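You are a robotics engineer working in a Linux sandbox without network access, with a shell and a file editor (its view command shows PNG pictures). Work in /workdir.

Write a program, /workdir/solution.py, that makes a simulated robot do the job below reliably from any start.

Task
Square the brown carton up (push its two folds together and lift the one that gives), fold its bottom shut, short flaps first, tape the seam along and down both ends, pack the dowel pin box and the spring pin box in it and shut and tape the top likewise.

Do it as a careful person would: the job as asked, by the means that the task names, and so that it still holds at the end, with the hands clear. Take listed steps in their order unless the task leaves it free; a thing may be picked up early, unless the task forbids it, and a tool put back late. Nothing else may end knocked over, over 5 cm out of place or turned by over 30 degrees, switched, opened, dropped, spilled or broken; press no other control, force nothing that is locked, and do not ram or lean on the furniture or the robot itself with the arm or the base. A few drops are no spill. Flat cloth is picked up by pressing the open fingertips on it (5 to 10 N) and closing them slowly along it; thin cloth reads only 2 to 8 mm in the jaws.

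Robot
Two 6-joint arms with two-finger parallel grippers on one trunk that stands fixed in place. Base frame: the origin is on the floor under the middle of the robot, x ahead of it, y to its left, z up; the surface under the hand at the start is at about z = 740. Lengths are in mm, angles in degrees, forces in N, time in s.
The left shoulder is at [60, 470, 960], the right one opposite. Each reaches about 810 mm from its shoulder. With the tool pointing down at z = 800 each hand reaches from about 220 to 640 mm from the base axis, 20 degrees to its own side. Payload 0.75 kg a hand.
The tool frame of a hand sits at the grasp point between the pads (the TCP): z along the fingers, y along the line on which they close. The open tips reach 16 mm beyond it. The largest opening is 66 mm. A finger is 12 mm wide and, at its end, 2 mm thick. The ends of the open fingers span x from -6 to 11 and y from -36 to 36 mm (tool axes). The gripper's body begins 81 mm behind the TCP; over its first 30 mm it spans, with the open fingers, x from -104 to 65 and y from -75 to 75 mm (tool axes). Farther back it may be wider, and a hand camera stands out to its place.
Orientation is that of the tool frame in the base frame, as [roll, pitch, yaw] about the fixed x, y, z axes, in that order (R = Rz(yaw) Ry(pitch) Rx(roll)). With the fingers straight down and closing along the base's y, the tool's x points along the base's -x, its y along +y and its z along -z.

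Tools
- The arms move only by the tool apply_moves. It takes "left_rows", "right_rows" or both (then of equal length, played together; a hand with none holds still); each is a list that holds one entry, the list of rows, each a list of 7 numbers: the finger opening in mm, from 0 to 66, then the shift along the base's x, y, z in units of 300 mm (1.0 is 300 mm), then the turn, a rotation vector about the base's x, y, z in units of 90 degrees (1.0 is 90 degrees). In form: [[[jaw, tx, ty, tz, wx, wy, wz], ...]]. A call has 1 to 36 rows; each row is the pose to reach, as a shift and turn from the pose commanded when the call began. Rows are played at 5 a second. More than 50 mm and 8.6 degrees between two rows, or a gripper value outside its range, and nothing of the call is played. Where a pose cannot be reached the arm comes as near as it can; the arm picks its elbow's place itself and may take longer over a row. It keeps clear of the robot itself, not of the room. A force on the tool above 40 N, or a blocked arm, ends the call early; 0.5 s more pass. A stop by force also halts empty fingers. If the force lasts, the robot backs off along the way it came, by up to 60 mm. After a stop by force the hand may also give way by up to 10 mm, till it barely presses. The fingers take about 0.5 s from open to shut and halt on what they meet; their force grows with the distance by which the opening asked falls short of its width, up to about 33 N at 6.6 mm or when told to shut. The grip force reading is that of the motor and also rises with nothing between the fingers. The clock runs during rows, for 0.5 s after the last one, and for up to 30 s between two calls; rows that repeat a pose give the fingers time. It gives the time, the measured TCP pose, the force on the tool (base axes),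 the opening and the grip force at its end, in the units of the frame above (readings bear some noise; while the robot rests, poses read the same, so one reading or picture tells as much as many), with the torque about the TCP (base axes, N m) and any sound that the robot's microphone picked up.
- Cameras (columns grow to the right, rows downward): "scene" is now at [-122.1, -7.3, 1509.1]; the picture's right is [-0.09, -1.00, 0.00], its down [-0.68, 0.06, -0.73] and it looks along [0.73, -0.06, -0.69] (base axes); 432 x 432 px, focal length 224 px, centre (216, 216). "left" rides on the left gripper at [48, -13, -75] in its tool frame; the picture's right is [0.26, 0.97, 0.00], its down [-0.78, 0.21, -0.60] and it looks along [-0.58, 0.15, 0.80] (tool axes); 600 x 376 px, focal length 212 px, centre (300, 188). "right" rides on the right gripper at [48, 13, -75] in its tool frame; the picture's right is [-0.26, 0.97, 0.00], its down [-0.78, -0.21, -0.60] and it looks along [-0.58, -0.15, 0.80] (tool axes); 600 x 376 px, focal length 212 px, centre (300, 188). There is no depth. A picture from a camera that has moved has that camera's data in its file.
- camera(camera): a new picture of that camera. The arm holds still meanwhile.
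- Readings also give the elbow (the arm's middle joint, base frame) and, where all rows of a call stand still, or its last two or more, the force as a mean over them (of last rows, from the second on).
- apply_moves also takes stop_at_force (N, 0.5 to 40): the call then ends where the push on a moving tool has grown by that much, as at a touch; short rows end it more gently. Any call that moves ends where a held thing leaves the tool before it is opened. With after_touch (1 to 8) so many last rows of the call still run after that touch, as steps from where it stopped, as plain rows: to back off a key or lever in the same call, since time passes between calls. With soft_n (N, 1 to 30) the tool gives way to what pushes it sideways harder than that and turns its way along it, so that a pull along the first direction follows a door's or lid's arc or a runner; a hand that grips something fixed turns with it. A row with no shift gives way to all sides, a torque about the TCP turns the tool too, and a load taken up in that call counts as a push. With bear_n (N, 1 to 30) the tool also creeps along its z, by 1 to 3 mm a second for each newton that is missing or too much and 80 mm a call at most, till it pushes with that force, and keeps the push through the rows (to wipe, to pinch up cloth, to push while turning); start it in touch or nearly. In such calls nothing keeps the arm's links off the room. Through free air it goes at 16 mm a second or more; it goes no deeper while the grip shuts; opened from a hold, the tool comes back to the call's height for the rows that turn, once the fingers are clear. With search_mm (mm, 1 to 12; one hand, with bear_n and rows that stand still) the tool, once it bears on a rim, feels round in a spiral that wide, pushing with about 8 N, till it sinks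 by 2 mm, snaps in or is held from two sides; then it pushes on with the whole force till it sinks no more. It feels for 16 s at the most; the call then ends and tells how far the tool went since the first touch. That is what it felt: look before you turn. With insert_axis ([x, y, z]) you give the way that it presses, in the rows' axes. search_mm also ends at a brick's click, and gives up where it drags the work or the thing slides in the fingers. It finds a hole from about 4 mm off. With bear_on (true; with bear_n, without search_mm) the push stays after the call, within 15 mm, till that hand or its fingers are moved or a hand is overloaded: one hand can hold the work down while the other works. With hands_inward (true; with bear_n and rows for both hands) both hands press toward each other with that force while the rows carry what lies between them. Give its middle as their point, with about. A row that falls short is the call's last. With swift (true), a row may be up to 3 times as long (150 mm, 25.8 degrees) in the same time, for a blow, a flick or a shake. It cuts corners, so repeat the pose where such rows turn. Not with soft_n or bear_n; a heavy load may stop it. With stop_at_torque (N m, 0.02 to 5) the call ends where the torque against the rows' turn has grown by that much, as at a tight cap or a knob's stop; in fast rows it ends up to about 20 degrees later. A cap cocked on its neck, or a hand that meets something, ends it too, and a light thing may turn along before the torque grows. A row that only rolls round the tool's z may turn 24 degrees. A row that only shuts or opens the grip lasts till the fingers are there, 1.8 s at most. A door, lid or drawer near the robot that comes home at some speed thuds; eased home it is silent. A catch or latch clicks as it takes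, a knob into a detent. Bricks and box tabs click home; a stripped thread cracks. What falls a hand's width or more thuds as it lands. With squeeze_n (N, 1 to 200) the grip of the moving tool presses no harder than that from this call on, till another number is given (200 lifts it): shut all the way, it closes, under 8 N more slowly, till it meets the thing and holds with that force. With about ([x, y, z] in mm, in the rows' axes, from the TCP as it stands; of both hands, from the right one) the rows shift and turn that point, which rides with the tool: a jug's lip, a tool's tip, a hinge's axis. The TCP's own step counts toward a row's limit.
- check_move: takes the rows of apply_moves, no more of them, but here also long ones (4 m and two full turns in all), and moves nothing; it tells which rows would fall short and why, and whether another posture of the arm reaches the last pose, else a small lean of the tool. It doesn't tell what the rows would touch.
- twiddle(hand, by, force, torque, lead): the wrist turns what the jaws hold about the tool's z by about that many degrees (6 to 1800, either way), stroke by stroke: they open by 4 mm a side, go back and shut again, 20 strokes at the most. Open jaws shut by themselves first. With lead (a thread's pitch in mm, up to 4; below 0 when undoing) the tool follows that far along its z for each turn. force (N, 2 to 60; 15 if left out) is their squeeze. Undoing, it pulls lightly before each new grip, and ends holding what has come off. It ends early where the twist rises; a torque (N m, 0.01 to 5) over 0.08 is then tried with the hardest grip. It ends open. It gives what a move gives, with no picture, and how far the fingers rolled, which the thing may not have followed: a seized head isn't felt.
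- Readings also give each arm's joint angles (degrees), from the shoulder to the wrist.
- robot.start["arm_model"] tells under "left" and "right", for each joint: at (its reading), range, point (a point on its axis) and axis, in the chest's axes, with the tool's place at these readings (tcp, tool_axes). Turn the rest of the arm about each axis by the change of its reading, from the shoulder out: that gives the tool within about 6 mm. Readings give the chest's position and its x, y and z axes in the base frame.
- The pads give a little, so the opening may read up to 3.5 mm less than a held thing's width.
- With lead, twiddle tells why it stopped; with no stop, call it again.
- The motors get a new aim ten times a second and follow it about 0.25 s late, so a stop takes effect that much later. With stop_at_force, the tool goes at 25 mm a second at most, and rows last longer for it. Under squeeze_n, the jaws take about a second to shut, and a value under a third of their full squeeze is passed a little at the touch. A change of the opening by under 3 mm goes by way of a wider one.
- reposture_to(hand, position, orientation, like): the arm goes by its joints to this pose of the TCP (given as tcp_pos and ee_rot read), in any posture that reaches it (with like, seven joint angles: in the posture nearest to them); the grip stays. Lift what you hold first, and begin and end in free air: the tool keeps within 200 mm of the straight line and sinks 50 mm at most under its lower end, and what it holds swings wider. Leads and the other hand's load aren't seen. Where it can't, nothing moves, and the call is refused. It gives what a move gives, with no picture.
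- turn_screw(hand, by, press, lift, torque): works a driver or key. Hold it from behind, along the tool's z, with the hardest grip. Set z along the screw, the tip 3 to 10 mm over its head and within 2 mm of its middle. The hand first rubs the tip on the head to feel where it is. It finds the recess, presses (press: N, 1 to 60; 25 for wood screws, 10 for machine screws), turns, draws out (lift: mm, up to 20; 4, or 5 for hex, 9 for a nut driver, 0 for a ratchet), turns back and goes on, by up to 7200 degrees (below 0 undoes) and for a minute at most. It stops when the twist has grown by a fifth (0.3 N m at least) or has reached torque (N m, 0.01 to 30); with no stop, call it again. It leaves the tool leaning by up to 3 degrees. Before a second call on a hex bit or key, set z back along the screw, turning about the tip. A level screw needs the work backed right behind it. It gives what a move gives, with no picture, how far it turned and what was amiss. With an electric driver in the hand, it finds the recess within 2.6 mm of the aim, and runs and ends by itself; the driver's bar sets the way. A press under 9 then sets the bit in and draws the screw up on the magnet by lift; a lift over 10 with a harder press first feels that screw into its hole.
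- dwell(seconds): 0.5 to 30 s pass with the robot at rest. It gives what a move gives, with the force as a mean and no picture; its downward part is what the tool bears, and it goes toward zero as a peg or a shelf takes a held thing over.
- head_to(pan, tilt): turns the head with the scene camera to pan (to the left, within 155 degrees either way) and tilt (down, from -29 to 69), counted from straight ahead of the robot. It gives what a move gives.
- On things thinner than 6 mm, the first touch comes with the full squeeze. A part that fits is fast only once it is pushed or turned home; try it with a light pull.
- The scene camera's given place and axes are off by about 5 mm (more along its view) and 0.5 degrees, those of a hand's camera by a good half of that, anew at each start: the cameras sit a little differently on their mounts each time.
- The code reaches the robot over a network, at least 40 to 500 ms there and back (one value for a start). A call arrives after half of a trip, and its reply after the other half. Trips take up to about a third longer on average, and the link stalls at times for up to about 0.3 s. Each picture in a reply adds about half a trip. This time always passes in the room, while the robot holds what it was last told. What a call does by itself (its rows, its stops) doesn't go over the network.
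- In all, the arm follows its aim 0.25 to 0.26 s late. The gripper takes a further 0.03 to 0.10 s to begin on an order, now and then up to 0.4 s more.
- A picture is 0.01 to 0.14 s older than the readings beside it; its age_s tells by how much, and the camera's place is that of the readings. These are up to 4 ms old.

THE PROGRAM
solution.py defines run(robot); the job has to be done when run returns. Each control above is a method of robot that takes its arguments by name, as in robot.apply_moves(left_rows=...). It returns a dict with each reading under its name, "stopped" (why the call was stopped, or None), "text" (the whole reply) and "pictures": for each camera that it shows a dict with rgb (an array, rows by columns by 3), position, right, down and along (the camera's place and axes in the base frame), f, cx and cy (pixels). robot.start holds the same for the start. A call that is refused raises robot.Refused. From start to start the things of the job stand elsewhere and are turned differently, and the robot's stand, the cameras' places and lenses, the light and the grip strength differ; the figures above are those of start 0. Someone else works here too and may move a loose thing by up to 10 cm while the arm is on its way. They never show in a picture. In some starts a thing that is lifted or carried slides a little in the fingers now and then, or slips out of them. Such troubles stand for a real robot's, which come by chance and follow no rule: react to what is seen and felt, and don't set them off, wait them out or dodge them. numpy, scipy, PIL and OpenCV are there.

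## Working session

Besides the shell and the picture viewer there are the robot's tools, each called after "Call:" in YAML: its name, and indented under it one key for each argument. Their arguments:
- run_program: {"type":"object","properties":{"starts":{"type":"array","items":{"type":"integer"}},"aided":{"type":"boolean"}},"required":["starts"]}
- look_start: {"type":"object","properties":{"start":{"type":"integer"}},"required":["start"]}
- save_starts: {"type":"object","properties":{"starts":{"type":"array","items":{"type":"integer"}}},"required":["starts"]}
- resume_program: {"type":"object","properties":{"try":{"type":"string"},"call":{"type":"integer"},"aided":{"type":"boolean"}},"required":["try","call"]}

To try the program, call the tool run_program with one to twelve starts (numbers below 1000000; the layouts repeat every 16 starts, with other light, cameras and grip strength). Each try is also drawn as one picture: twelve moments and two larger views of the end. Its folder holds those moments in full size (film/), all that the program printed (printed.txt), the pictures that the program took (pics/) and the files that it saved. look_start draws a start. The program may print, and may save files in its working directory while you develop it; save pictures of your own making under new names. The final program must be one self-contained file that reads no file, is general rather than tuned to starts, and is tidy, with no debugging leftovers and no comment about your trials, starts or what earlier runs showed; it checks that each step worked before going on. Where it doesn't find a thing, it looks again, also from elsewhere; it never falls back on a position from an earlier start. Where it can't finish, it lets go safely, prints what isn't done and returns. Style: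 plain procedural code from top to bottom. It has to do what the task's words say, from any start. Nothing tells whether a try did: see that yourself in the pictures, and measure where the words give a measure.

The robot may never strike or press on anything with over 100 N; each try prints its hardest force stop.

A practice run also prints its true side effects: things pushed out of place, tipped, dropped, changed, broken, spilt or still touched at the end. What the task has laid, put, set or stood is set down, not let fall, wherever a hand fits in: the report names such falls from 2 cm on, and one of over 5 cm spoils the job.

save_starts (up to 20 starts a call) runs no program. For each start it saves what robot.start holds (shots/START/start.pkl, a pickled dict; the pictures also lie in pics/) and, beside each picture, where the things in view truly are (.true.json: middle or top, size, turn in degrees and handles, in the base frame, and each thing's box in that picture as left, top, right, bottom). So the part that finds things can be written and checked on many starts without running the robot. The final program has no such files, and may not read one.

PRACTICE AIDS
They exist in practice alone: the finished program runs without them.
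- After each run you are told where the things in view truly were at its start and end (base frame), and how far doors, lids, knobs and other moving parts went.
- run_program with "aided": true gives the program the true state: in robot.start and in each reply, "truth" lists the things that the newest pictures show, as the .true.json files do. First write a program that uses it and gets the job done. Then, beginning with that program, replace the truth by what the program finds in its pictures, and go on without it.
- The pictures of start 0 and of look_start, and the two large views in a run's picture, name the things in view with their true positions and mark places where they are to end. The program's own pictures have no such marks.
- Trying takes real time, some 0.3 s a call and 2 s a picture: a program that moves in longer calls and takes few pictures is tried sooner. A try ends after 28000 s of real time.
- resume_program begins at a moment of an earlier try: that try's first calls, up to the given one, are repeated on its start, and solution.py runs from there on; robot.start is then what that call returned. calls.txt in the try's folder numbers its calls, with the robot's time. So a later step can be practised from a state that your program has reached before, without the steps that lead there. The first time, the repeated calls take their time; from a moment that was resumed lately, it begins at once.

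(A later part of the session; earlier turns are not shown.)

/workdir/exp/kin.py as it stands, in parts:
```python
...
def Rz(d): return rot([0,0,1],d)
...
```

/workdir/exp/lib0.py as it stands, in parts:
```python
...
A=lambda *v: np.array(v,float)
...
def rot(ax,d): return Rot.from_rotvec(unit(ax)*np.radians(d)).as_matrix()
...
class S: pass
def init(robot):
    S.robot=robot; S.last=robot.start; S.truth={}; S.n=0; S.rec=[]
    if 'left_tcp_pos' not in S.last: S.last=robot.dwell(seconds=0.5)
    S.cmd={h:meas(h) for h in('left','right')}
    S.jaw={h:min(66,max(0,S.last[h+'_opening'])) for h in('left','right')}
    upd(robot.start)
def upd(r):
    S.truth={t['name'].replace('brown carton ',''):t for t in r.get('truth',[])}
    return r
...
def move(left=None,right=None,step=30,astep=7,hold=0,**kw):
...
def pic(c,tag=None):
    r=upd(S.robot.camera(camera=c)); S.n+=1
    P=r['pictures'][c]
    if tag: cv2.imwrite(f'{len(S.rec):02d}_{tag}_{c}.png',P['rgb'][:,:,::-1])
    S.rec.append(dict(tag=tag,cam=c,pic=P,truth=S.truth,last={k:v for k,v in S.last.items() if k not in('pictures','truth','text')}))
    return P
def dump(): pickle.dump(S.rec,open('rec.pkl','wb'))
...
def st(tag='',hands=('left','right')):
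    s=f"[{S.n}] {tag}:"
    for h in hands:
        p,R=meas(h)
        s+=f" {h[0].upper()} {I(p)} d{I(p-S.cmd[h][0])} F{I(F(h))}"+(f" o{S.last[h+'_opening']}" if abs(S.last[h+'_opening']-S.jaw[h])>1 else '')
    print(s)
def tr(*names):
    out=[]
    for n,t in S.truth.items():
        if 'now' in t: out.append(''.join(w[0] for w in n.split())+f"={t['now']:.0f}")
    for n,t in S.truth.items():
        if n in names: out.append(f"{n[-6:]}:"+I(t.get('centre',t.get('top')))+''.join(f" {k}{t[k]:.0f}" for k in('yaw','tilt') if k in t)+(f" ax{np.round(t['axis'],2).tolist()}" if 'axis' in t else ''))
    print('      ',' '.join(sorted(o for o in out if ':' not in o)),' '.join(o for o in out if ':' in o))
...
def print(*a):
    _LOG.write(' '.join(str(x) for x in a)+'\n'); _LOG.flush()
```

```bash
cd /workdir && cat exp/e2.py && echo ------- && cat exp/e4.py && cat tools/p.sh tools/mont.py && cat view/truth.txt | head -60
```

```text
def run(robot):
    init(robot)
    v=Rz(-7)@Y; u=Rz(-7)@X
    RL=S.cmd['left'][1]; RR=S.cmd['right'][1]
    S.cmd['left']=(S.cmd['left'][0]-A(13,12,-4),RL); S.cmd['right']=(S.cmd['right'][0]-A(3,-16,-6),RR); S.jaw={'left':0,'right':0}
    cl=S.cmd['left'][0]
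    lf=A(379,-131,743)+100*v+A(-3,-8,0)
    for th in (15,25,40,55,70,85,95):
        a=np.radians(th)
        p=lf-(200+140*np.cos(a)-6)*v+(140*np.sin(a)+8)*Z
        move(None,(p-16*RR[:,2],),step=6); st(f'arc{th}'); tr('brown carton')
    pic('left','b');pic('right','b');pic('scene','b')
    move(None,(S.cmd['right'][0]-30*v,),step=6); tr('brown carton')
    move(None,(S.cmd['right'][0]-60*v,),step=10); tr('brown carton')
    S.last=upd(robot.dwell(seconds=10)); tr('brown carton')
    pic('scene','c');
    dump()
-------
def gunR(t,al):
    a=np.radians(al); gx=-(np.cos(a)*t+np.sin(a)*Z); gy=-np.sin(a)*t+np.cos(a)*Z
    return np.column_stack([gx,gy,np.cross(gx,gy)])
def run(robot):
    init(robot)
    upd(robot.head_to(pan=20,tilt=55)); S.n+=1
    g=S.truth['red tape gun']; G=Rz(g['yaw']-2); H=np.array(g['handles'][0],float)
    be=np.radians(30); Tg=frame([np.sin(be),0,-np.cos(be)],Y); pg=A(42,0,-7)
    R=G@Tg; p=H+G@pg
    pr,RR=look2('right',[400,-60,900],[400,200,790],[0,0,1],15); print(ik('right',pr,RR))
    move((p-70*R[:,2],R,55),([380,-150,950],)); settle(p-30*R[:,2],n=1); settle(p); st('at',['left'])
    move((None,None,0),hold=4); st('grip',['left']); print(S.last['left_grip_force']); tr('red tape gun')
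    move((p+120*Z,),step=12); st('lift',['left']); tr('red tape gun')
    roller=A(233,-26,0)-pg
    def pose(c,t,al):
        Gm=gunR(t,al); return c-Gm@roller,Gm@Tg
    t=Rz(20)@X; c=A(320,-30,753)
    RR=frame([0,0.35,-1],X); pr=A(400,-150,762)
    if RR[1,0]>0: RR=frame([0,0.35,-1],-X)
    print(ik('right',pr,RR))
    move(pose(c+100*Z+100*Y,t,70),(pr+80*Z,RR),step=20,astep=5)
    move(pose(c+60*Z,t,70),(pr,RR),step=15); st('turned'); tr('red tape gun')
    for z in (25,15,5,0,-5):
        move(pose(c+z*Z,t,70),step=8); st(f'z{z}',['left']); tr('red tape gun')
    pic('right','down')
    for d in (30,80,130):
        move(pose(c+d*t-5*Z,t,70),step=8); st(f'd{d}',['left']); tr('red tape gun'); pic('right','pull')
    pic('scene','pull')
    move(pose(c+d*t+40*Z,t,70),step=8); st(f'up',['left']); tr('red tape gun'); pic('right','up')
    dump()
#!/bin/bash
d=$(ls -d /workdir/runs/*/ | tail -${2:-1} | head -1); echo $d
cut -c1-${1:-400} $d/log.txt | sed -E 's/ [a-z]{2}f=-?0//g; s/brown carton//; s/\.0([],])/\1/g; s/  +/ /g; s/\[ /[/g' | tr -d "'" | grep -v "stops so far"
import sys, numpy as np, cv2
def mont(files, cols, scale=1.0, out='view/m.png', labels=None, crop=None):
    ims=[]
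    for i,f in enumerate(files):
        im=cv2.imread(f) if isinstance(f,str) else f
        if crop: im=im[crop[1]:crop[3],crop[0]:crop[2]]
        im=cv2.resize(im,None,fx=scale,fy=scale,interpolation=cv2.INTER_CUBIC if scale>1 else cv2.INTER_AREA)
        if labels: cv2.putText(im,str(labels[i]),(4,16),0,0.5,(0,255,255),1)
        ims.append(im)
    h=max(i.shape[0] for i in ims); w=max(i.shape[1] for i in ims)
    rows=(len(ims)+cols-1)//cols
    M=np.zeros((rows*h,cols*w,3),np.uint8)
    for k,im in enumerate(ims):
        M[k//cols*h:k//cols*h+im.shape[0],k%cols*w:k%cols*w+im.shape[1]]=im
    cv2.imwrite(out,M)
if __name__=='__main__':
    import os
    mont(sys.argv[4:],int(sys.argv[2]),float(sys.argv[3]),sys.argv[1],labels=[os.path.basename(f) for f in sys.argv[4:]])
== 0 [326.0, 139.1, 1038.3] [367.6, -199.2, 1045.0] [-4.9, 43.3] [-0.1, -0.1, 960.1] 223.8 212.1
    dowel pin box {'centre': [597.0, 88.0, 757.0], 'size': [110.0, 45.0, 34.0], 'yaw': 96.0, 'foot_top_z': [740.0, 774.0]}
    brown carton inside {'top': [357.0, -32.0, 813.0], 'size': [188.0, 128.0], 'yaw': -101.0}
    spring pin box {'centre': [580.0, -133.0, 757.0], 'size': [110.0, 45.0, 34.0], 'yaw': 153.0, 'foot_top_z': [740.0, 774.0]}
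    brown carton back wall {'centre': [374.0, -177.0, 751.0], 'axis': [-0.98, 0.19, 0.0], 'pivot': [355.0, -276.0, 749.0], 'now': 178.0}
    brown carton back top flap {'centre': [459.0, -194.0, 751.0], 'handles': [[486.0, -199.0, 751.0]], 'axis': [0.19, 0.98, 0.0], 'pivot': [424.0, -187.0, 751.0], 'now': 0.0}
    brown carton back bottom flap {'centre': [289.0, -161.0, 751.0], 'handles': [[257.0, -188.0, 751.0]], 'axis': [-0.19, -0.98, 0.0], 'pivot': [325.0, -168.0, 751.0], 'now': 0.0}
    red tape gun {'centre': [415.0, 239.0, 769.0], 'size': [307.0, 125.0, 58.0], 'yaw': 2.0, 'foot_top_z': [740.0, 798.0], 'handles': [[322.0, 219.0, 769.0]]}
    brown carton left wall {'centre': [407.0, -10.0, 748.0], 'axis': [-0.98, 0.19, 0.0], 'pivot': [393.0, -79.0, 749.0], 'now': 2.0}
== 1 [340.9, 96.5, 1003.2] [370.6, -302.0, 1023.4] [-21.0, 53.6] [0.1, -0.1, 959.9] 162.5 212.1
    brown carton {'centre': [377.0, -40.0, 742.0], 'size': [200.0, 101.0, 4.0], 'yaw': -90.0, 'foot_top_z': [740.0, 743.0]}
    dowel pin box {'centre': [626.0, -119.0, 757.0], 'size': [110.0, 45.0, 34.0], 'yaw': 172.0, 'foot_top_z': [740.0, 774.0]}
    brown carton inside {'top': [332.0, -40.0, 813.0], 'size': [188.0, 128.0], 'yaw': -90.0}
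    spring pin box {'centre': [625.0, -216.0, 757.0], 'size': [110.0, 45.0, 34.0], 'yaw': -158.0, 'foot_top_z': [740.0, 774.0]}
    red tape gun {'centre': [415.0, 139.0, 769.0], 'size': [307.0, 125.0, 58.0], 'yaw': 2.0, 'foot_top_z': [740.0, 798.0], 'handles': [[322.0, 118.0, 769.0]]}
    brown carton left wall {'centre': [376.0, -10.0, 748.0], 'axis': [-1.0, 0.0, 0.0], 'pivot': [376.0, -80.0, 749.0], 'now': 2.0}
    brown carton back wall {'centre': [376.0, -180.0, 751.0], 'axis': [-1.0, 0.0, 0.0], 'pivot': [376.0, -280.0, 749.0], 'now': 178.0}
    brown carton back bottom flap {'centre': [290.0, -180.0, 751.0], 'handles': [[263.0, -212.0, 751.0]], 'axis': [0.0, -1.0, 0.0], 'pivot': [326.0, -180.0, 751.0], 'now': 0.0}
    brown carton back top flap {'centre': [463.0, -180.0, 751.0], 'handles': [[490.0, -180.0, 751.0]], 'axis': [0.0, 1.0, 0.0], 'pivot': [427.0, -180.0, 751.0], 'now': 0.0}
== 2 [305.4, 736.8, 1013.9] [280.0, -76.6, 1062.9] [-10.8, 52.1] [-0.0, -0.0, 960.1] 197.6 212.1
    dowel pin box {'centre': [593.0, 161.0, 757.0], 'size': [110.0, 45.0, 34.0], 'yaw': 121.0, 'foot_top_z': [740.0, 774.0]}
    brown carton inside {'top': [306.0, 63.0, 813.0], 'size': [188.0, 128.0], 'yaw': -98.0}
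    spring pin box {'centre': [483.0, -173.0, 757.0], 'size': [110.0, 45.0, 34.0], 'yaw': 66.0, 'foot_top_z': [740.0, 774.0]}
    brown carton back bottom flap {'centre': [245.0, -70.0, 751.0], 'handles': [[214.0, -98.0, 751.0]], 'axis': [-0.14, -0.99, 0.0], 'pivot': [281.0, -75.0, 751.0], 'now': 0.0}
    brown carton back wall {'centre': [331.0, -82.0, 751.0], 'axis': [-0.99, 0.14, 0.0], 'pivot': [317.0, -181.0, 749.0], 'now': 178.0}
    brown carton back top flap {'centre': [416.0, -94.0, 751.0], 'handles': [[443.0, -97.0, 751.0]], 'axis': [0.14, 0.99, 0.0], 'pivot': [381.0, -89.0, 751.0], 'now': 0.0}
    brown carton left wall {'centre': [354.0, 87.0, 748.0], 'axis': [-0.99, 0.14, 0.0], 'pivot': [345.0, 17.0, 749.0], 'now': 2.0}
== 3 [401.1, 358.1, 1054.3] [397.3, -604.1, 998.8] [23.5, 45.7] [0.1, 0.0, 960.1] 173.6 212.1
    dowel pin box {'centre': [632.0, 224.0, 757.0], 'size': [110.0, 45.0, 34.0], 'yaw': 175.0, 'foot_top_z': [740.0, 774.0]}
    brown carton inside {'top': [359.0, 222.0, 813.0], 'size': [188.0, 128.0], 'yaw': -61.0}
    spring pin box {'centre': [548.0, -23.0, 757.0], 'size': [110.0, 45.0, 34.0], 'yaw': 112.0, 'foot_top_z': [740.0, 774.0]}
    bronze bush {'centre': [502.0, -844.0, 757.0], 'size': [22.0, 22.0, 18.0], 'yaw': 90.0, 'foot_top_z': [748.0, 766.0]}
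    feed unit base {'centre': [562.0, -590.0, 803.0], 'size': [180.0, 80.0, 126.0], 'yaw': -90.0, 'foot_top_z': [740.0, 866.0]}
    red tape gun {'centre': [410.0, 440.0, 769.0], 'size': [307.0, 125.0, 58.0], 'yaw': 2.0, 'foot_top_z': [740.0, 798.0], 'handles': [[317.0, 419.0, 769.0]]}
    short sleeve {'centre': [562.0, -448.0, 763.0], 'size': [18.0, 18.0, 30.0], 'yaw': 90.0, 'foot_top_z': [748.0, 778.0]}
    brown carton left wall {'centre': [384.0, 270.0, 748.0], 'axis': [-0.87, -0.49, 0.0], 'pivot': [418.0, 208.0, 749.0], 'now': 2.0}
    feed roller {'centre': [502.0, -392.0, 759.0], 'size': [30.0, 30.0, 22.0], 'yaw': 90.0, 'foot_top_z': [748.0, 770.0]}
    toothed pulley {'centre': [622.0, -732.0, 755.0], 'size': [26.0, 26.0, 14.0], 'yaw': 90.0, 'foot_top_z': [748.0, 762.0]}
== 4 [358.3, 216.6, 1012.8] [338.6, -102.7, 1015.1] [-4.5, 57.3] [-0.0, -0.1, 959.9] 203.8 212.1
    dowel pin box {'centre': [615.0, 125.0, 757.0], 'size': [110.0, 45.0, 34.0], 'yaw': 81.0, 'foot_top_z': [740.0, 774.0]}
    brown carton inside {'top': [332.0, 110.0, 813.0], 'size': [188.0, 128.0], 'yaw': -90.0}
    spring pin box {'centre': [554.0, -173.0, 757.0], 'size': [110.0, 45.0, 34.0], 'yaw': 53.0, 'foot_top_z': [740.0, 774.0]}
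    red tape gun {'centre': [415.0, 289.0, 769.0], 'size': [307.0, 125.0, 58.0], 'yaw': 2.0, 'foot_top_z': [740.0, 798.0], 'handles': [[322.0, 268.0, 769.0]]}
    brown carton left wall {'centre': [376.0, 140.0, 748.0], 'axis': [-1.0, 0.0, 0.0], 'pivot': [376.0, 70.0, 749.0], 'now': 2.0}
    brown carton back wall {'centre': [376.0, -30.0, 751.0], 'axis': [-1.0, 0.0, 0.0], 'pivot': [376.0, -130.0, 749.0], 'now': 178.0}
    brown carton back bottom flap {'centre': [290.0, -30.0, 751.0], 'handles': [[263.0, -62.0, 751.0]], 'axis': [0.0, -1.0, 0.0], 'pivot': [326.0, -30.0, 751.0], 'now': 0.0}
    brown carton back top flap {'centre': [463.0, -30.0, 751.0], 'handles': [[490.0, -30.0, 751.0]], 'axis': [0.0, 1.0, 0.0], 'pivot': [427.0, -30.0, 751.0], 'now': 0.0}
== 5 [306.8, 177.1, 1073.8] [330.9, -710.0, 977.8] [-8.3, 61.8] [-0.1, -0.1, 960.0] 164.6 212.1
    dowel pin box {'centre': [586.0, 10.0, 757.0], 'size': [110.0, 45.0, 34.0], 'yaw': -95.0, 'foot_top_z': [740.0, 774.0]}
    brown carton inside {'top': [332.0, 60.0, 813.0], 'size': [188.0, 128.0], 'yaw': -90.0}
    spring pin box {'centre': [627.0, -136.0, 757.0], 'size': [110.0, 45.0, 34.0], 'yaw': 40.0, 'foot_top_z': [740.0, 774.0]}
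    bronze bush {'centre': [502.0, -648.0, 757.0], 'size': [22.0, 22.0, 18.0], 'yaw': 90.0, 'foot_top_z': [748.0, 766.0]}
    feed roller {'centre': [562.0, -592.0, 759.0], 'size': [30.0, 30.0, 22.0], 'yaw': 90.0, 'foot_top_z': [748.0, 770.0]}
    short sleeve {'centre': [562.0, -648.0, 763.0], 'size': [18.0, 18.0, 30.0], 'yaw': 90.0, 'foot_top_z': [748.0, 778.0]}
    feed unit base {'centre': [562.0, -790.0, 803.0], 'size': [180.0, 80.0, 126.0], 'yaw': -90.0, 'foot_top_z': [740.0, 866.0]}
    red tape gun {'centre': [415.0, 239.0, 769.0], 'size': [307.0, 125.0, 58.0], 'yaw': 2.0, 'foot_top_z': [740.0, 798.0], 'handles': [[322.0, 219.0, 769.0]]}
    brown carton left wall {'centre': [376.0, 90.0, 748.0], 'axis': [-1.0, 0.0, 0.0], 'pivot': [376.0, 20.0, 749.0], 'now': 2.0}
    kitting board {'centre': [592.0, -592.0, 756.0], 'size': [152.0, 224.0, 33.0], 'yaw': -90.0, 'foot_top_z': [740.0, 773.0]}
    toothed pulley {'centre': [622.0, -648.0, 755.0], 'size': [26.0, 26.0, 14.0], 'yaw': 90.0, 'foot_top_z': [748.0, 762.0]}
== 6 [268.8, 110.2, 1064.0] [358.9, -213.8, 970.4] [8.3, 54.9] [-0.1, -0.1, 960.1] 169.7 212.1
```

View /workdir/start0/pics/000_scene.png

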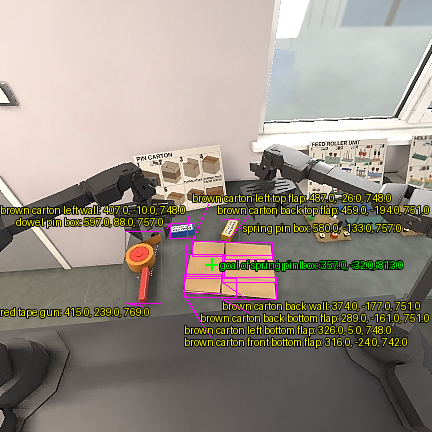

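```bash
cd /workdir && ls runs/011_start0 runs/011_start0/* runs/010_start0 view | head -100; cat runs/010_start0/calls.txt | cut -c1-150 | tail -40; cat exp/e1.py
```

```text
runs/011_start0/00_b_left.png
runs/011_start0/01_b_right.png
runs/011_start0/02_b_scene.png
runs/011_start0/03_c_scene.png
runs/011_start0/calls.txt
runs/011_start0/film.png
runs/011_start0/log.txt
runs/011_start0/printed.txt
runs/011_start0/rec.pkl
runs/011_start0/solution.py

runs/010_start0:
01_a_left.png
02_a_right.png
03_b_left.png
04_b_right.png
05_b_scene.png
calls.txt
film
film.png
log.txt
pics
printed.txt
rec.pkl
solution.py

runs/011_start0:
00_b_left.png
01_b_right.png
02_b_scene.png
03_c_scene.png
calls.txt
film
film.png
log.txt
pics
printed.txt
rec.pkl
solution.py

runs/011_start0/film:
00_0s.png
01_6s.png
02_12s.png
03_17s.png
04_22s.png
05_28s.png
06_40s.png
07_46s.png
08_48s.png
09_62s.png
10_62s.png
11_63s.png

runs/011_start0/pics:
047_left.json
047_left.png
048_right.json
048_right.png
049_scene.json
049_scene.png
054_scene.json
054_scene.png

view:
a.png
b.png
m.png
scenes.png
truth.txt
1 1.3 s head_to
2 3.8 s apply_moves
3 4.8 s apply_moves
4 5.7 s apply_moves
5 6.5 s apply_moves
6 7.4 s apply_moves
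7 8.2 s apply_moves
8 9.1 s apply_moves
9 12.2 s apply_moves
10 13.2 s apply_moves
11 13.3 s camera
12 16.2 s apply_moves
13 17.6 s apply_moves
14 18.5 s apply_moves
15 19.4 s apply_moves
16 20.2 s apply_moves
17 21.1 s apply_moves
18 21.9 s apply_moves
19 22.8 s apply_moves
20 24.0 s apply_moves
21 25.1 s apply_moves
22 25.9 s apply_moves
23 27.0 s apply_moves
24 28.0 s apply_moves
25 28.9 s apply_moves
26 29.7 s apply_moves
27 31.6 s apply_moves
28 31.7 s camera
29 32.0 s camera
30 34.6 s apply_moves
31 34.7 s camera
32 35.0 s camera
33 35.2 s camera
VIEWS=[([590,150,1000],[843,77,873],[0,0,1],22),
([620,150,1020],[843,77,930],[0,0,1],25),
([560,215,915],[550,210,770],[-1,1,0],20),
([600,215,900],[550,210,770],[-1,0.7,0],20),
([520,110,850],[540,210,770],[0,1,0],25),
([430,120,850],[440,220,770],[0,1,0],25),
([530,330,870],[540,210,770],[0,-1,0],25),
([200,230,900],[330,220,770],[1,0,0],25),
]
def run(robot):
    init(robot)
    for cam,tg,dn,up in VIEWS:
        p,R=look2('left',cam,tg,dn,up)
        if margin('left',p,R)<0: print('skip',cam); continue
        p0,R0=S.cmd['left']
        move({'left':([450,230,960],R0,66)})
        move({'left':([450,230,960],R,66)})
        r=move({'left':(p,R,66)}); print(p,r['left_tcp_pos'],r['left_ee_rot'])
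        r=robot.camera(camera='left')
```

```bash
cd /workdir && sed -n '/^def run/,$p' runs/010_start0/solution.py; cat runs/010_start0/log.txt | cut -c1-220; cat runs/011_start0/log.txt | cut -c1-220; python tools/mont.py view/m.png 2 1 runs/011_start0/00_b_left.png runs/011_start0/01_b_right.png runs/011_start0/film/08_48s.png runs/011_start0/film/11_63s.png
```

```text
def run(robot):
    init(robot)
    upd(robot.head_to(pan=0,tilt=55)); S.n+=1
    first=True
    t=S.truth['inside']; th=t['yaw']+90
    u=Rz(th)@X; v=Rz(th)@Y
    c=A(*t['top'][:2],740)+45*u-70*v
    R=best('right',c,-Z,v)
    move(None,(c+70*Z,R,66)); move(None,(c+40*Z,),step=15); z=floor(['right']); st('press',['right'])
    move(None,(A(360,-220,S.cmd['right'][0][2]),Rz(-th)@R),step=10,astep=3); st('slid',['right']); tr('inside')
    move(None,(S.cmd['right'][0]+60*Z,)); pic('scene'); tr('inside')
    for hl,hr in ((1,5),(1,7),(2,3.5)):
        t=S.truth['inside']; th=t['yaw']+90
        u=Rz(th)@X; v=Rz(th)@Y
        fw=A(*t['top'][:2],740)+45*u
        lf=fw+100*v; cr=fw-100*v; rf=fw-240*v
        RL=best('left',lf,-Z-1.0*v,v)
        RR=best('right',rf,-Z+1.0*v,v)
        tipL=lambda p: p-16*RL[:,2]
        tipR=lambda p: p-16*RR[:,2]
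        if first:
            move((tipL(lf+15*v+60*Z),RL,0),(tipR(rf-15*v+60*Z),RR,0))
            move((tipL(lf+15*v+8*Z),),(tipR(rf-15*v+8*Z),),step=15); st('low')
            z=floor(['left','right']); st('floor'); print(z); first=False
        pl=tipL(lf+10*v); pl[2]=z['left']+hl; pr=tipR(rf-10*v); pr[2]=z['right']+hr
        move((pl+6*Z,),(pr+6*Z,),step=8)
        settle(pl+1*v,pr-1*v); settle(pl-5*v,pr+5*v); st(f'== {hl} {hr}')
        cl,cr=S.cmd['left'][0],S.cmd['right'][0]
        for d in (22,30):
            ok=move((cl-d*v,),(cr+d*v,),step=4); st(f'push{d}');  tr('brown carton')
            if not ok: break
        pic('left','a');pic('right','a')
        for zz in (30,):
            move(None,(cr+30*v+zz*Z,),step=5); st(f'up{zz}');  tr('brown carton')
        if S.truth['left wall']['now']>3: break
        move(None,(cr+30*v,),step=5)
        move((cl+15*v+3*Z,),(cr-15*v+3*Z,),step=8)
    pic('left','b');pic('right','b');pic('scene','b')
    dump()
[8] press: R (387,-111,771) d(-1,-2,6) F(0,0,6)
[9] slid: R (360,-216,770) d(0,4,5) F(8,11,4)
       bbf=0 btf=0 bw=178 fbf=0 ftf=0 lbf=0 ltf=0 lw=2 inside:(317,-141,813) yaw-92
       bbf=0 btf=0 bw=178 fbf=0 ftf=0 lbf=0 ltf=0 lw=2 inside:(315,-145,813) yaw-91
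[13] low: L (356,-15,762) d(-6,4,3) F(-7,8,6) R (347,-412,765) d(-8,1,6) F(-7,1,6)
[19] floor: L (359,-18,753) d(-3,1,5) F(-8,10,10) R (351,-412,751) d(-5,0,10) F(-10,-2,20)
{'left': np.float64(752.8), 'right': np.float64(751.3)}
[26] == 1 5: L (362,-29,753) d(-3,5,1) F(-6,9,5) R (357,-402,756) d(2,-2,8) F(4,-2,4)
   note ['stops so far: 1, the hardest at 40 N']
   STOP stopped in row 6 (left hand): the force on the tool passed its limit at 40 N (the readings are from after the stop); the commanded pose is now the measured one
[27] push22: L (373,-35,756) d(0,0,0) F(3,-2,1) R (358,-402,754) d(0,0,0) F(-1,-3,0)
       bbf=0 btf=0 bw=178 fbf=0 ftf=0 lbf=0 ltf=0 lw=2 
   note ['stops so far: 1, the hardest at 40 N']
[30] up30: L (386,-23,752) d(13,12,-4) F(2,15,7) R (358,-386,772) d(3,-16,-6) F(5,-31,-5)
       bbf=0 btf=0 bw=172 fbf=0 lbf=0 ltf=0 lw=8 rbf=0 rw=8 carton:(379,-131,743) yaw-97 tilt1
   note ['stops so far: 1, the hardest at 43 N']
[1] arc15: L (380,-26,752) d(13,12,-4) F(2,10,5) R (350,-384,793) d(3,-7,-6) F(6,-17,-6)
       bbf=0 btf=0 bw=163 fbf=0 ftf=0 lbf=0 ltf=0 lw=17 
   note ['stops so far: 1, the hardest at 43 N']
[2] arc25: L (380,-26,752) d(13,12,-4) F(2,10,5) R (350,-374,819) d(3,-5,-3) F(6,-15,-2)
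       bbf=0 btf=0 bw=152 fbf=0 ftf=0 lbf=0 ltf=0 lw=28 
   note ['stops so far: 1, the hardest at 43 N']
[3] arc40: L (380,-26,752) d(13,12,-4) F(1,10,4) R (351,-351,851) d(1,-1,-2) F(-3,-13,2)
       bbf=0 btf=0 bw=136 fbf=0 ftf=0 lbf=0 ltf=0 lw=44 
   note ['stops so far: 1, the hardest at 43 N']
[4] arc55: L (380,-26,752) d(13,12,-4) F(1,10,5) R (353,-323,875) d(-1,0,-2) F(-2,-8,-1)
       bbf=0 btf=0 bw=120 fbf=0 ftf=0 lbf=0 ltf=0 lw=60 
   note ['stops so far: 1, the hardest at 43 N']
[5] arc70: L (380,-26,752) d(13,12,-4) F(1,9,3) R (353,-290,891) d(-4,1,-3) F(-1,-6,1)
       bbf=0 btf=0 bw=105 fbf=0 ftf=0 lbf=0 ltf=0 lw=75 
   note ['stops so far: 1, the hardest at 43 N']
[6] arc85: L (380,-27,753) d(13,11,-3) F(1,8,4) R (357,-251,901) d(-5,4,-1) F(-8,-6,2)
       bbf=0 btf=0 bw=89 fbf=0 ftf=0 lbf=0 ltf=0 lw=91 
   note ['stops so far: 1, the hardest at 43 N']
[7] arc95: L (373,-32,753) d(6,7,-3) F(-1,4,3) R (360,-228,902) d(-5,3,0) F(-10,-5,2)
       bbf=0 btf=0 bw=85 fbf=0 ftf=0 lbf=0 ltf=0 lw=95 
   note ['stops so far: 1, the hardest at 43 N']
       bbf=0 btf=0 bw=129 fbf=0 lbf=0 ltf=0 lw=51 rbf=0 rtf=0 rw=51 carton:(372,-145,742) yaw-94 tilt0
   note ['stops so far: 1, the hardest at 43 N']
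       bbf=0 btf=0 bw=129 fbf=0 lbf=0 ltf=0 lw=51 rbf=0 rtf=0 rw=51 carton:(372,-145,742) yaw-94 tilt0
       bbf=0 btf=0 bw=129 fbf=0 lbf=0 ltf=0 lw=51 rbf=0 rtf=0 rw=51 carton:(372,-145,742) yaw-94 tilt0
```

View /workdir/view/m.png

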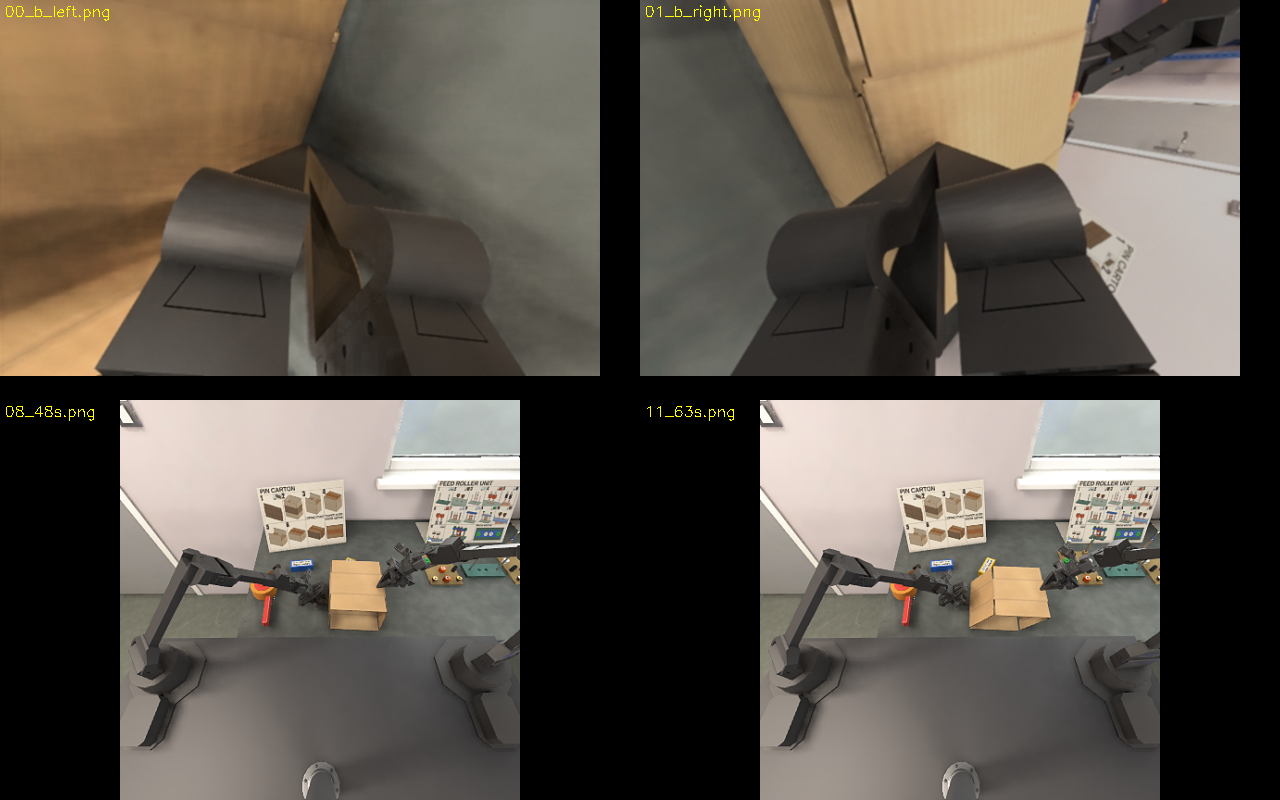

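```bash
cd /workdir && python -c "
import pickle
r=pickle.load(open('runs/011_start0/rec.pkl','rb'))
for k,t in r[2]['truth'].items():
    if 'flap' in k or 'wall' in k or 'carton' in k or 'inside' in k: print(k,{a:b for a,b in t.items() if a!='name'})
"; tail -18 runs/011_start0/calls.txt | tr '\n' ';'; tail -30 runs/011_start0/printed.txt | cut -c1-300
```

```text
brown carton {'centre': [372.0, -145.0, 742.0], 'size': [200.0, 101.0, 4.0], 'yaw': -94.0, 'tilt': 0, 'foot_top_z': [740.0, 743.0]}
left wall {'centre': [379.0, -41.0, 814.0], 'moves': 'turns', 'axis': [-1.0, 0.06, 0.0], 'pivot': [379.0, -41.0, 884.0], 'now': 91.7, 'shut_open': [90.0, 0.0]}
back wall {'centre': [372.0, -141.0, 885.0], 'moves': 'turns', 'axis': [-1.0, 0.06, 0.0], 'pivot': [366.0, -241.0, 883.0], 'now': 88.3, 'shut_open': [90.0, 0.0]}
right wall {'centre': [366.0, -245.0, 814.0], 'moves': 'turns', 'axis': [-1.0, 0.06, 0.0], 'pivot': [366.0, -245.0, 743.0], 'now': 91.7, 'shut_open': [90.0, 0.0]}
left bottom flap {'centre': [296.0, -36.0, 814.0], 'handles': [[269.0, -34.0, 836.0]], 'moves': 'turns', 'axis': [0.0, 0.03, 1.0], 'pivot': [332.0, -39.0, 814.0], 'now': 0.0, 'shut_open': [90.0, 0.0]}
left top flap {'centre': [461.0, -47.0, 814.0], 'handles': [[488.0, -48.0, 814.0]], 'moves': 'turns', 'axis': [0.0, -0.03, -1.0], 'pivot': [425.0, -44.0, 814.0], 'now': 0.0, 'shut_open': [90.0, 0.0]}
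back bottom flap {'centre': [286.0, -136.0, 885.0], 'handles': [[257.0, -166.0, 885.0]], 'moves': 'turns', 'axis': [-0.06, -1.0, 0.0], 'pivot': [322.0, -138.0, 885.0], 'now': 0.0, 'shut_open': [90.0, 0.0]}
right bottom flap {'centre': [284.0, -240.0, 814.0], 'handles': [[256.0, -238.0, 791.0]], 'moves': 'turns', 'axis': [0.0, -0.03, -1.0], 'pivot': [319.0, -242.0, 814.0], 'now': 0.1, 'shut_open': [90.0, 0.0]}
back top flap {'centre': [459.0, -146.0, 885.0], 'handles': [[486.0, -148.0, 885.0]], 'moves': 'turns', 'axis': [0.06, 1.0, 0.0], 'pivot': [423.0, -144.0, 885.0], 'now': 0.0, 'shut_open': [90.0, 0.0]}
right top flap {'centre': [448.0, -250.0, 814.0], 'handles': [[475.0, -251.0, 814.0]], 'moves': 'turns', 'axis': [0.0, 0.03, 1.0], 'pivot': [412.0, -248.0, 814.0], 'now': 0.2, 'shut_open': [90.0, 0.0]}
front bottom flap {'centre': [286.0, -140.0, 742.0], 'handles': [[261.0, -106.0, 742.0]], 'moves': 'turns', 'axis': [0.06, 1.0, 0.0], 'pivot': [322.0, -142.0, 742.0], 'now': 0.2, 'shut_open': [90.0, 0.0]}
27 31.3 s apply_moves;28 31.5 s camera;29 31.8 s camera;30 34.4 s apply_moves;31 35.8 s apply_moves;32 37.5 s apply_moves;33 39.5 s apply_moves;34 41.5 s apply_moves;35 43.6 s apply_moves;36 45.7 s apply_moves;37 47.3 s apply_moves;38 47.5 s camera;39 47.8 s camera;40 48.0 s camera;41 49.7 s apply_moves;42 51.6 s apply_moves;43 62.2 s dwell;44 62.4 s camera;
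```

```bash
cd /workdir && cat > exp/e5.py <<'EOF'
def run(robot):
    init(robot)
    import os; print(os.getcwd(), os.path.exists('/workdir/runs/011_start0/rec.pkl'))
    v=Rz(-4)@Y; u=Rz(-4)@X
    RL=S.cmd['left'][1]; RR=S.cmd['right'][1]
    S.cmd['left']=(S.cmd['left'][0]-A(6,7,-3),RL); S.cmd['right']=(S.cmd['right'][0]-A(-5,3,0),RR); S.jaw={'left':0,'right':0}
    cr=A(366,-245,743.5)
    def arc(th,r):
        a=np.radians(th); return cr-r*np.cos(a)*v+r*np.sin(a)*Z
    R2=rot(u,-20)@RR
    if R2[2,2]>RR[2,2]: R2=rot(u,20)@RR
    move(None,(arc(95,134)-16*R2[:,2],R2),step=4,astep=3); st('press'); tr('brown carton')
    move((S.cmd['left'][0]+40*v+30*Z,),step=10); move((S.cmd['left'][0]+40*v+150*Z,)); st('left away'); tr('brown carton')
    for th in (105,115,125):
        move(None,(arc(th,134)-16*R2[:,2],),step=6); st(f'arc{th}',['right']); tr('brown carton')
    pic('scene','a')
    for th in (110,90,70):
        move(None,(arc(th,150)-16*R2[:,2],),step=8); st(f'back{th}',['right']); tr('brown carton')
    S.last=upd(robot.dwell(seconds=10)); tr('brown carton')
    pic('scene','c');
    dump()
EOF
cat exp/lib0.py exp/kin.py exp/e5.py > solution.py
```

```text
(no output)
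```

Call:
resume_program:
  try: "runs/011_start0"
  call: 37
  aided: true

```text
start 0: the program ran to its end; ended at 74 s after 12 calls; force stops 0; side effects: none; picture: runs/014_start0/film.png
truly, at the start (base frame, mm): dowel pin box middle [597.0, 88.0, 757.0], turned 96.0 degrees; brown carton inside top [357.0, -32.0, 813.0], turned -101.0 degrees; spring pin box middle [580.0, -133.0, 757.0], turned 153.0 degrees; brown carton back wall middle [374.0, -177.0, 751.0], turned to 178.0 degrees (shut 90.0, open 0.0); brown carton back top flap middle [459.0, -194.0, 751.0], turned to 0.0 degrees (shut 90.0, open 0.0); brown carton back bottom flap middle [289.0, -161.0, 751.0], turned to 0.0 degrees (shut 90.0, open 0.0); red tape gun middle [415.0, 239.0, 769.0], turned 2.0 degrees; brown carton left bottom flap middle [326.0, 5.0, 748.0], turned to 0.0 degrees (shut 90.0, open 0.0); brown carton left wall middle [407.0, -10.0, 748.0], turned to 2.0 degrees (shut 90.0, open 0.0); brown carton front bottom flap middle [316.0, -24.0, 742.0], turned to 0.0 degrees (shut 90.0, open 0.0); brown carton front top flap middle [486.0, -56.0, 742.0], turned to 0.0 degrees (shut 90.0, open 0.0); brown carton left top flap middle [487.0, -26.0, 748.0], turned to 0.0 degrees (shut 90.0, open 0.0)
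truly, at the end (base frame, mm): brown carton middle [378.0, -140.0, 742.0], turned -92.0 degrees; dowel pin box middle [597.0, 88.0, 757.0], turned 96.0 degrees; brown carton right wall middle [373.0, -258.0, 811.0], turned to 76.3 degrees (shut 90.0, open 0.0); brown carton right bottom flap middle [291.0, -255.0, 811.0], turned to 0.1 degrees (shut 90.0, open 0.0); brown carton back wall middle [376.0, -173.0, 881.0], turned to 103.7 degrees (shut 90.0, open 0.0); brown carton back bottom flap middle [290.0, -169.0, 881.0], turned to 0.0 degrees (shut 90.0, open 0.0); brown carton left wall middle [381.0, -54.0, 812.0], turned to 76.3 degrees (shut 90.0, open 0.0); brown carton back top flap middle [463.0, -176.0, 881.0], turned to 0.0 degrees (shut 90.0, open 0.0); brown carton left bottom flap middle [299.0, -51.0, 812.0], turned to 0.0 degrees (shut 90.0, open 0.0); brown carton left top flap middle [463.0, -58.0, 812.0], turned to 0.0 degrees (shut 90.0, open 0.0); brown carton front bottom flap middle [291.0, -136.0, 742.0], turned to 0.2 degrees (shut 90.0, open 0.0); red tape gun middle [415.0, 239.0, 769.0], turned 2.0 degrees; bronze bush middle [502.0, -536.0, 757.0], turned 90.0 degrees; feed roller middle [502.0, -592.0, 759.0], turned 90.0 degrees; thumb nut middle [622.0, -536.0, 756.0], turned 90.0 degrees; feed roller middle [562.0, -592.0, 759.0], turned 90.0 degrees
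truly, parts that move: brown carton back wall turns from 90 (shut) to 0 (open) degrees: 178 at the start, 48.4 to 178 on the way, 103.7 at the end; brown carton back top flap turns from 90 (shut) to 0 (open) degrees: 0 at the start, 0 to 0 on the way, 0 at the end; brown carton back bottom flap turns from 90 (shut) to 0 (open) degrees: 0 at the start, 0 to 0 on the way, 0 at the end; brown carton left bottom flap turns from 90 (shut) to 0 (open) degrees: 0 at the start, 0 to 0 on the way, 0 at the end; brown carton left wall turns from 90 (shut) to 0 (open) degrees: 2 at the start, 2 to 131.6 on the way, 76.3 at the end; brown carton front bottom flap turns from 90 (shut) to 0 (open) degrees: 0 at the start, 0 to 0.2 on the way, 0.2 at the end; brown carton front top flap turns from 90 (shut) to 0 (open) degrees: 0 at the start, 0 to 0 on the way, 0 at the end; brown carton left top flap turns from 90 (shut) to 0 (open) degrees: 0 at the start, 0 to 0 on the way, 0 at the end
```

```bash
cd /workdir && tools/p.sh
```

```text
/workdir/runs/014_start0/
/workdir/runs/014_start0 True
[1] press: L (376,-30,753) d(6,7,-3) F(1,3,0) R (364,-228,895) d(-3,12,4) F(-8,-3,5)
 bw=68 lw=112 rw=112 carton:(376,-164,748) yaw-92 tilt4
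[3] left away: L (378,44,919) d(3,1,-17) F(-2,0,-6) R (364,-228,896) d(-2,12,4) F(-4,-1,2)
 bw=72 lw=108 rw=108 carton:(376,-164,742) yaw-92 tilt0
[4] arc105: R (362,-209,889) d(-6,8,1) F(-8,-7,2)
 bw=64 lw=116 rw=116 carton:(376,-163,742) yaw-92 tilt0
[5] arc115: R (364,-186,881) d(-6,9,1) F(-7,-7,2)
 bw=57 lw=123 rw=123 carton:(377,-156,742) yaw-91 tilt0
[6] arc125: R (365,-167,869) d(-6,8,1) F(-8,-8,2)
 bw=48 lw=132 rw=132 carton:(377,-151,742) yaw-91 tilt0
[8] back110: R (367,-189,891) d(-2,11,-8) F(9,6,-3)
 bw=65 lw=115 rw=115 carton:(379,-139,742) yaw-91 tilt0
[9] back90: R (365,-240,901) d(-1,11,-7) F(9,6,-3)
 bw=87 lw=93 rw=93 carton:(379,-139,742) yaw-92 tilt0
[10] back70: R (360,-290,894) d(-2,13,-5) F(10,4,-3)
 bw=104 lw=76 rw=76 carton:(378,-140,742) yaw-92 tilt0
 bw=104 lw=76 rw=76 carton:(378,-140,742) yaw-92 tilt0
```

```bash
cd /workdir
python - <<'EOF'
import pickle,json,glob
import numpy as np
for s in range(16):
    T={}
    for f in glob.glob(f'shots/{s}/pics/*.true.json'):
        d=json.load(open(f))
        for t in (d if isinstance(d,list) else d.get('things',d)): T[t['name']]=t
    g=lambda n:(tuple(int(x) for x in T[n].get('centre',T[n].get('top'))[:2])+(int(T[n]['yaw']),)) if n in T else None
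    i=T['brown carton inside']; th=np.radians(i['yaw']+90); u=np.array([np.cos(th),np.sin(th)]); v=np.array([-u[1],u[0]])
    c=np.array(i['top'][:2])+45*u-70*v
    others=[(n,int(t['centre'][0]),int(t['centre'][1]+max(t.get('size',[0])[:2])/2)) for n,t in T.items() if 'carton' not in n and 'pin box' not in n and 'gun' not in n and 'centre' in t]
    print(s,'gun',g('red tape gun'),'cart',c.round().astype(int),int(i['yaw']+90),'dow',g('dowel pin box'),'spr',g('spring pin box'),max(others,key=lambda o:o[2]) if others else '')
EOF
```

```text
0 gun (415, 239, 2) cart [ 388 -109] -11 dow (597, 88, 96) spr (580, -133, 153) 
1 gun (415, 139, 2) cart [ 377 -110] 0 dow (626, -119, 172) spr (625, -216, -158) 
2 gun None cart [341 -13] -8 dow (593, 161, 121) spr (483, -173, 66) 
3 gun (410, 440, 2) cart [432 183] 29 dow (632, 224, 175) spr (548, -23, 112) ('feed roller', 502, -377)
4 gun (415, 289, 2) cart [377  40] 0 dow (615, 125, 81) spr (554, -173, 53) 
5 gun (415, 239, 2) cart [377 -10] 0 dow (586, 10, -95) spr (627, -136, 40) ('kitting board', 592, -480)
6 gun (415, 239, 2) cart [ 381 -104] 28 dow (590, 51, -166) spr (637, -62, -169) ('bronze bush', 502, -525)
7 gun (415, 339, 2) cart [317  29] -1 dow (618, 151, 77) spr (618, -65, -155) ('feed roller', 562, -477)
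8 gun None cart [384 -75] 10 dow (594, 82, -163) spr (585, -167, -99) 
9 gun (465, 339, 2) cart [411  32] -13 dow (655, 101, -58) spr (597, -150, -152) 
10 gun (430, 336, 0) cart [399  -1] 11 dow (638, 197, 149) spr (631, 62, -71) ('bronze bush', 502, -425)
11 gun (422, 395, 4) cart [399  38] -1 dow (597, 185, 27) spr (570, -1, -54) ('feed roller', 562, -377)
12 gun (415, 439, 2) cart [380 157] 18 dow (608, 69, 130) spr (575, 235, 94) ('bronze bush', 502, -325)
13 gun (425, 292, 2) cart [324 -11] -12 dow (599, 84, -143) spr (577, -148, 90) 
14 gun (428, 344, 1) cart [394  86] -9 dow (625, 68, -4) spr (610, -81, 18) ('feed roller', 502, -477)
15 gun (452, 336, -1) cart [419  88] 34 dow (588, 194, -9) spr (557, -144, 173) 
```

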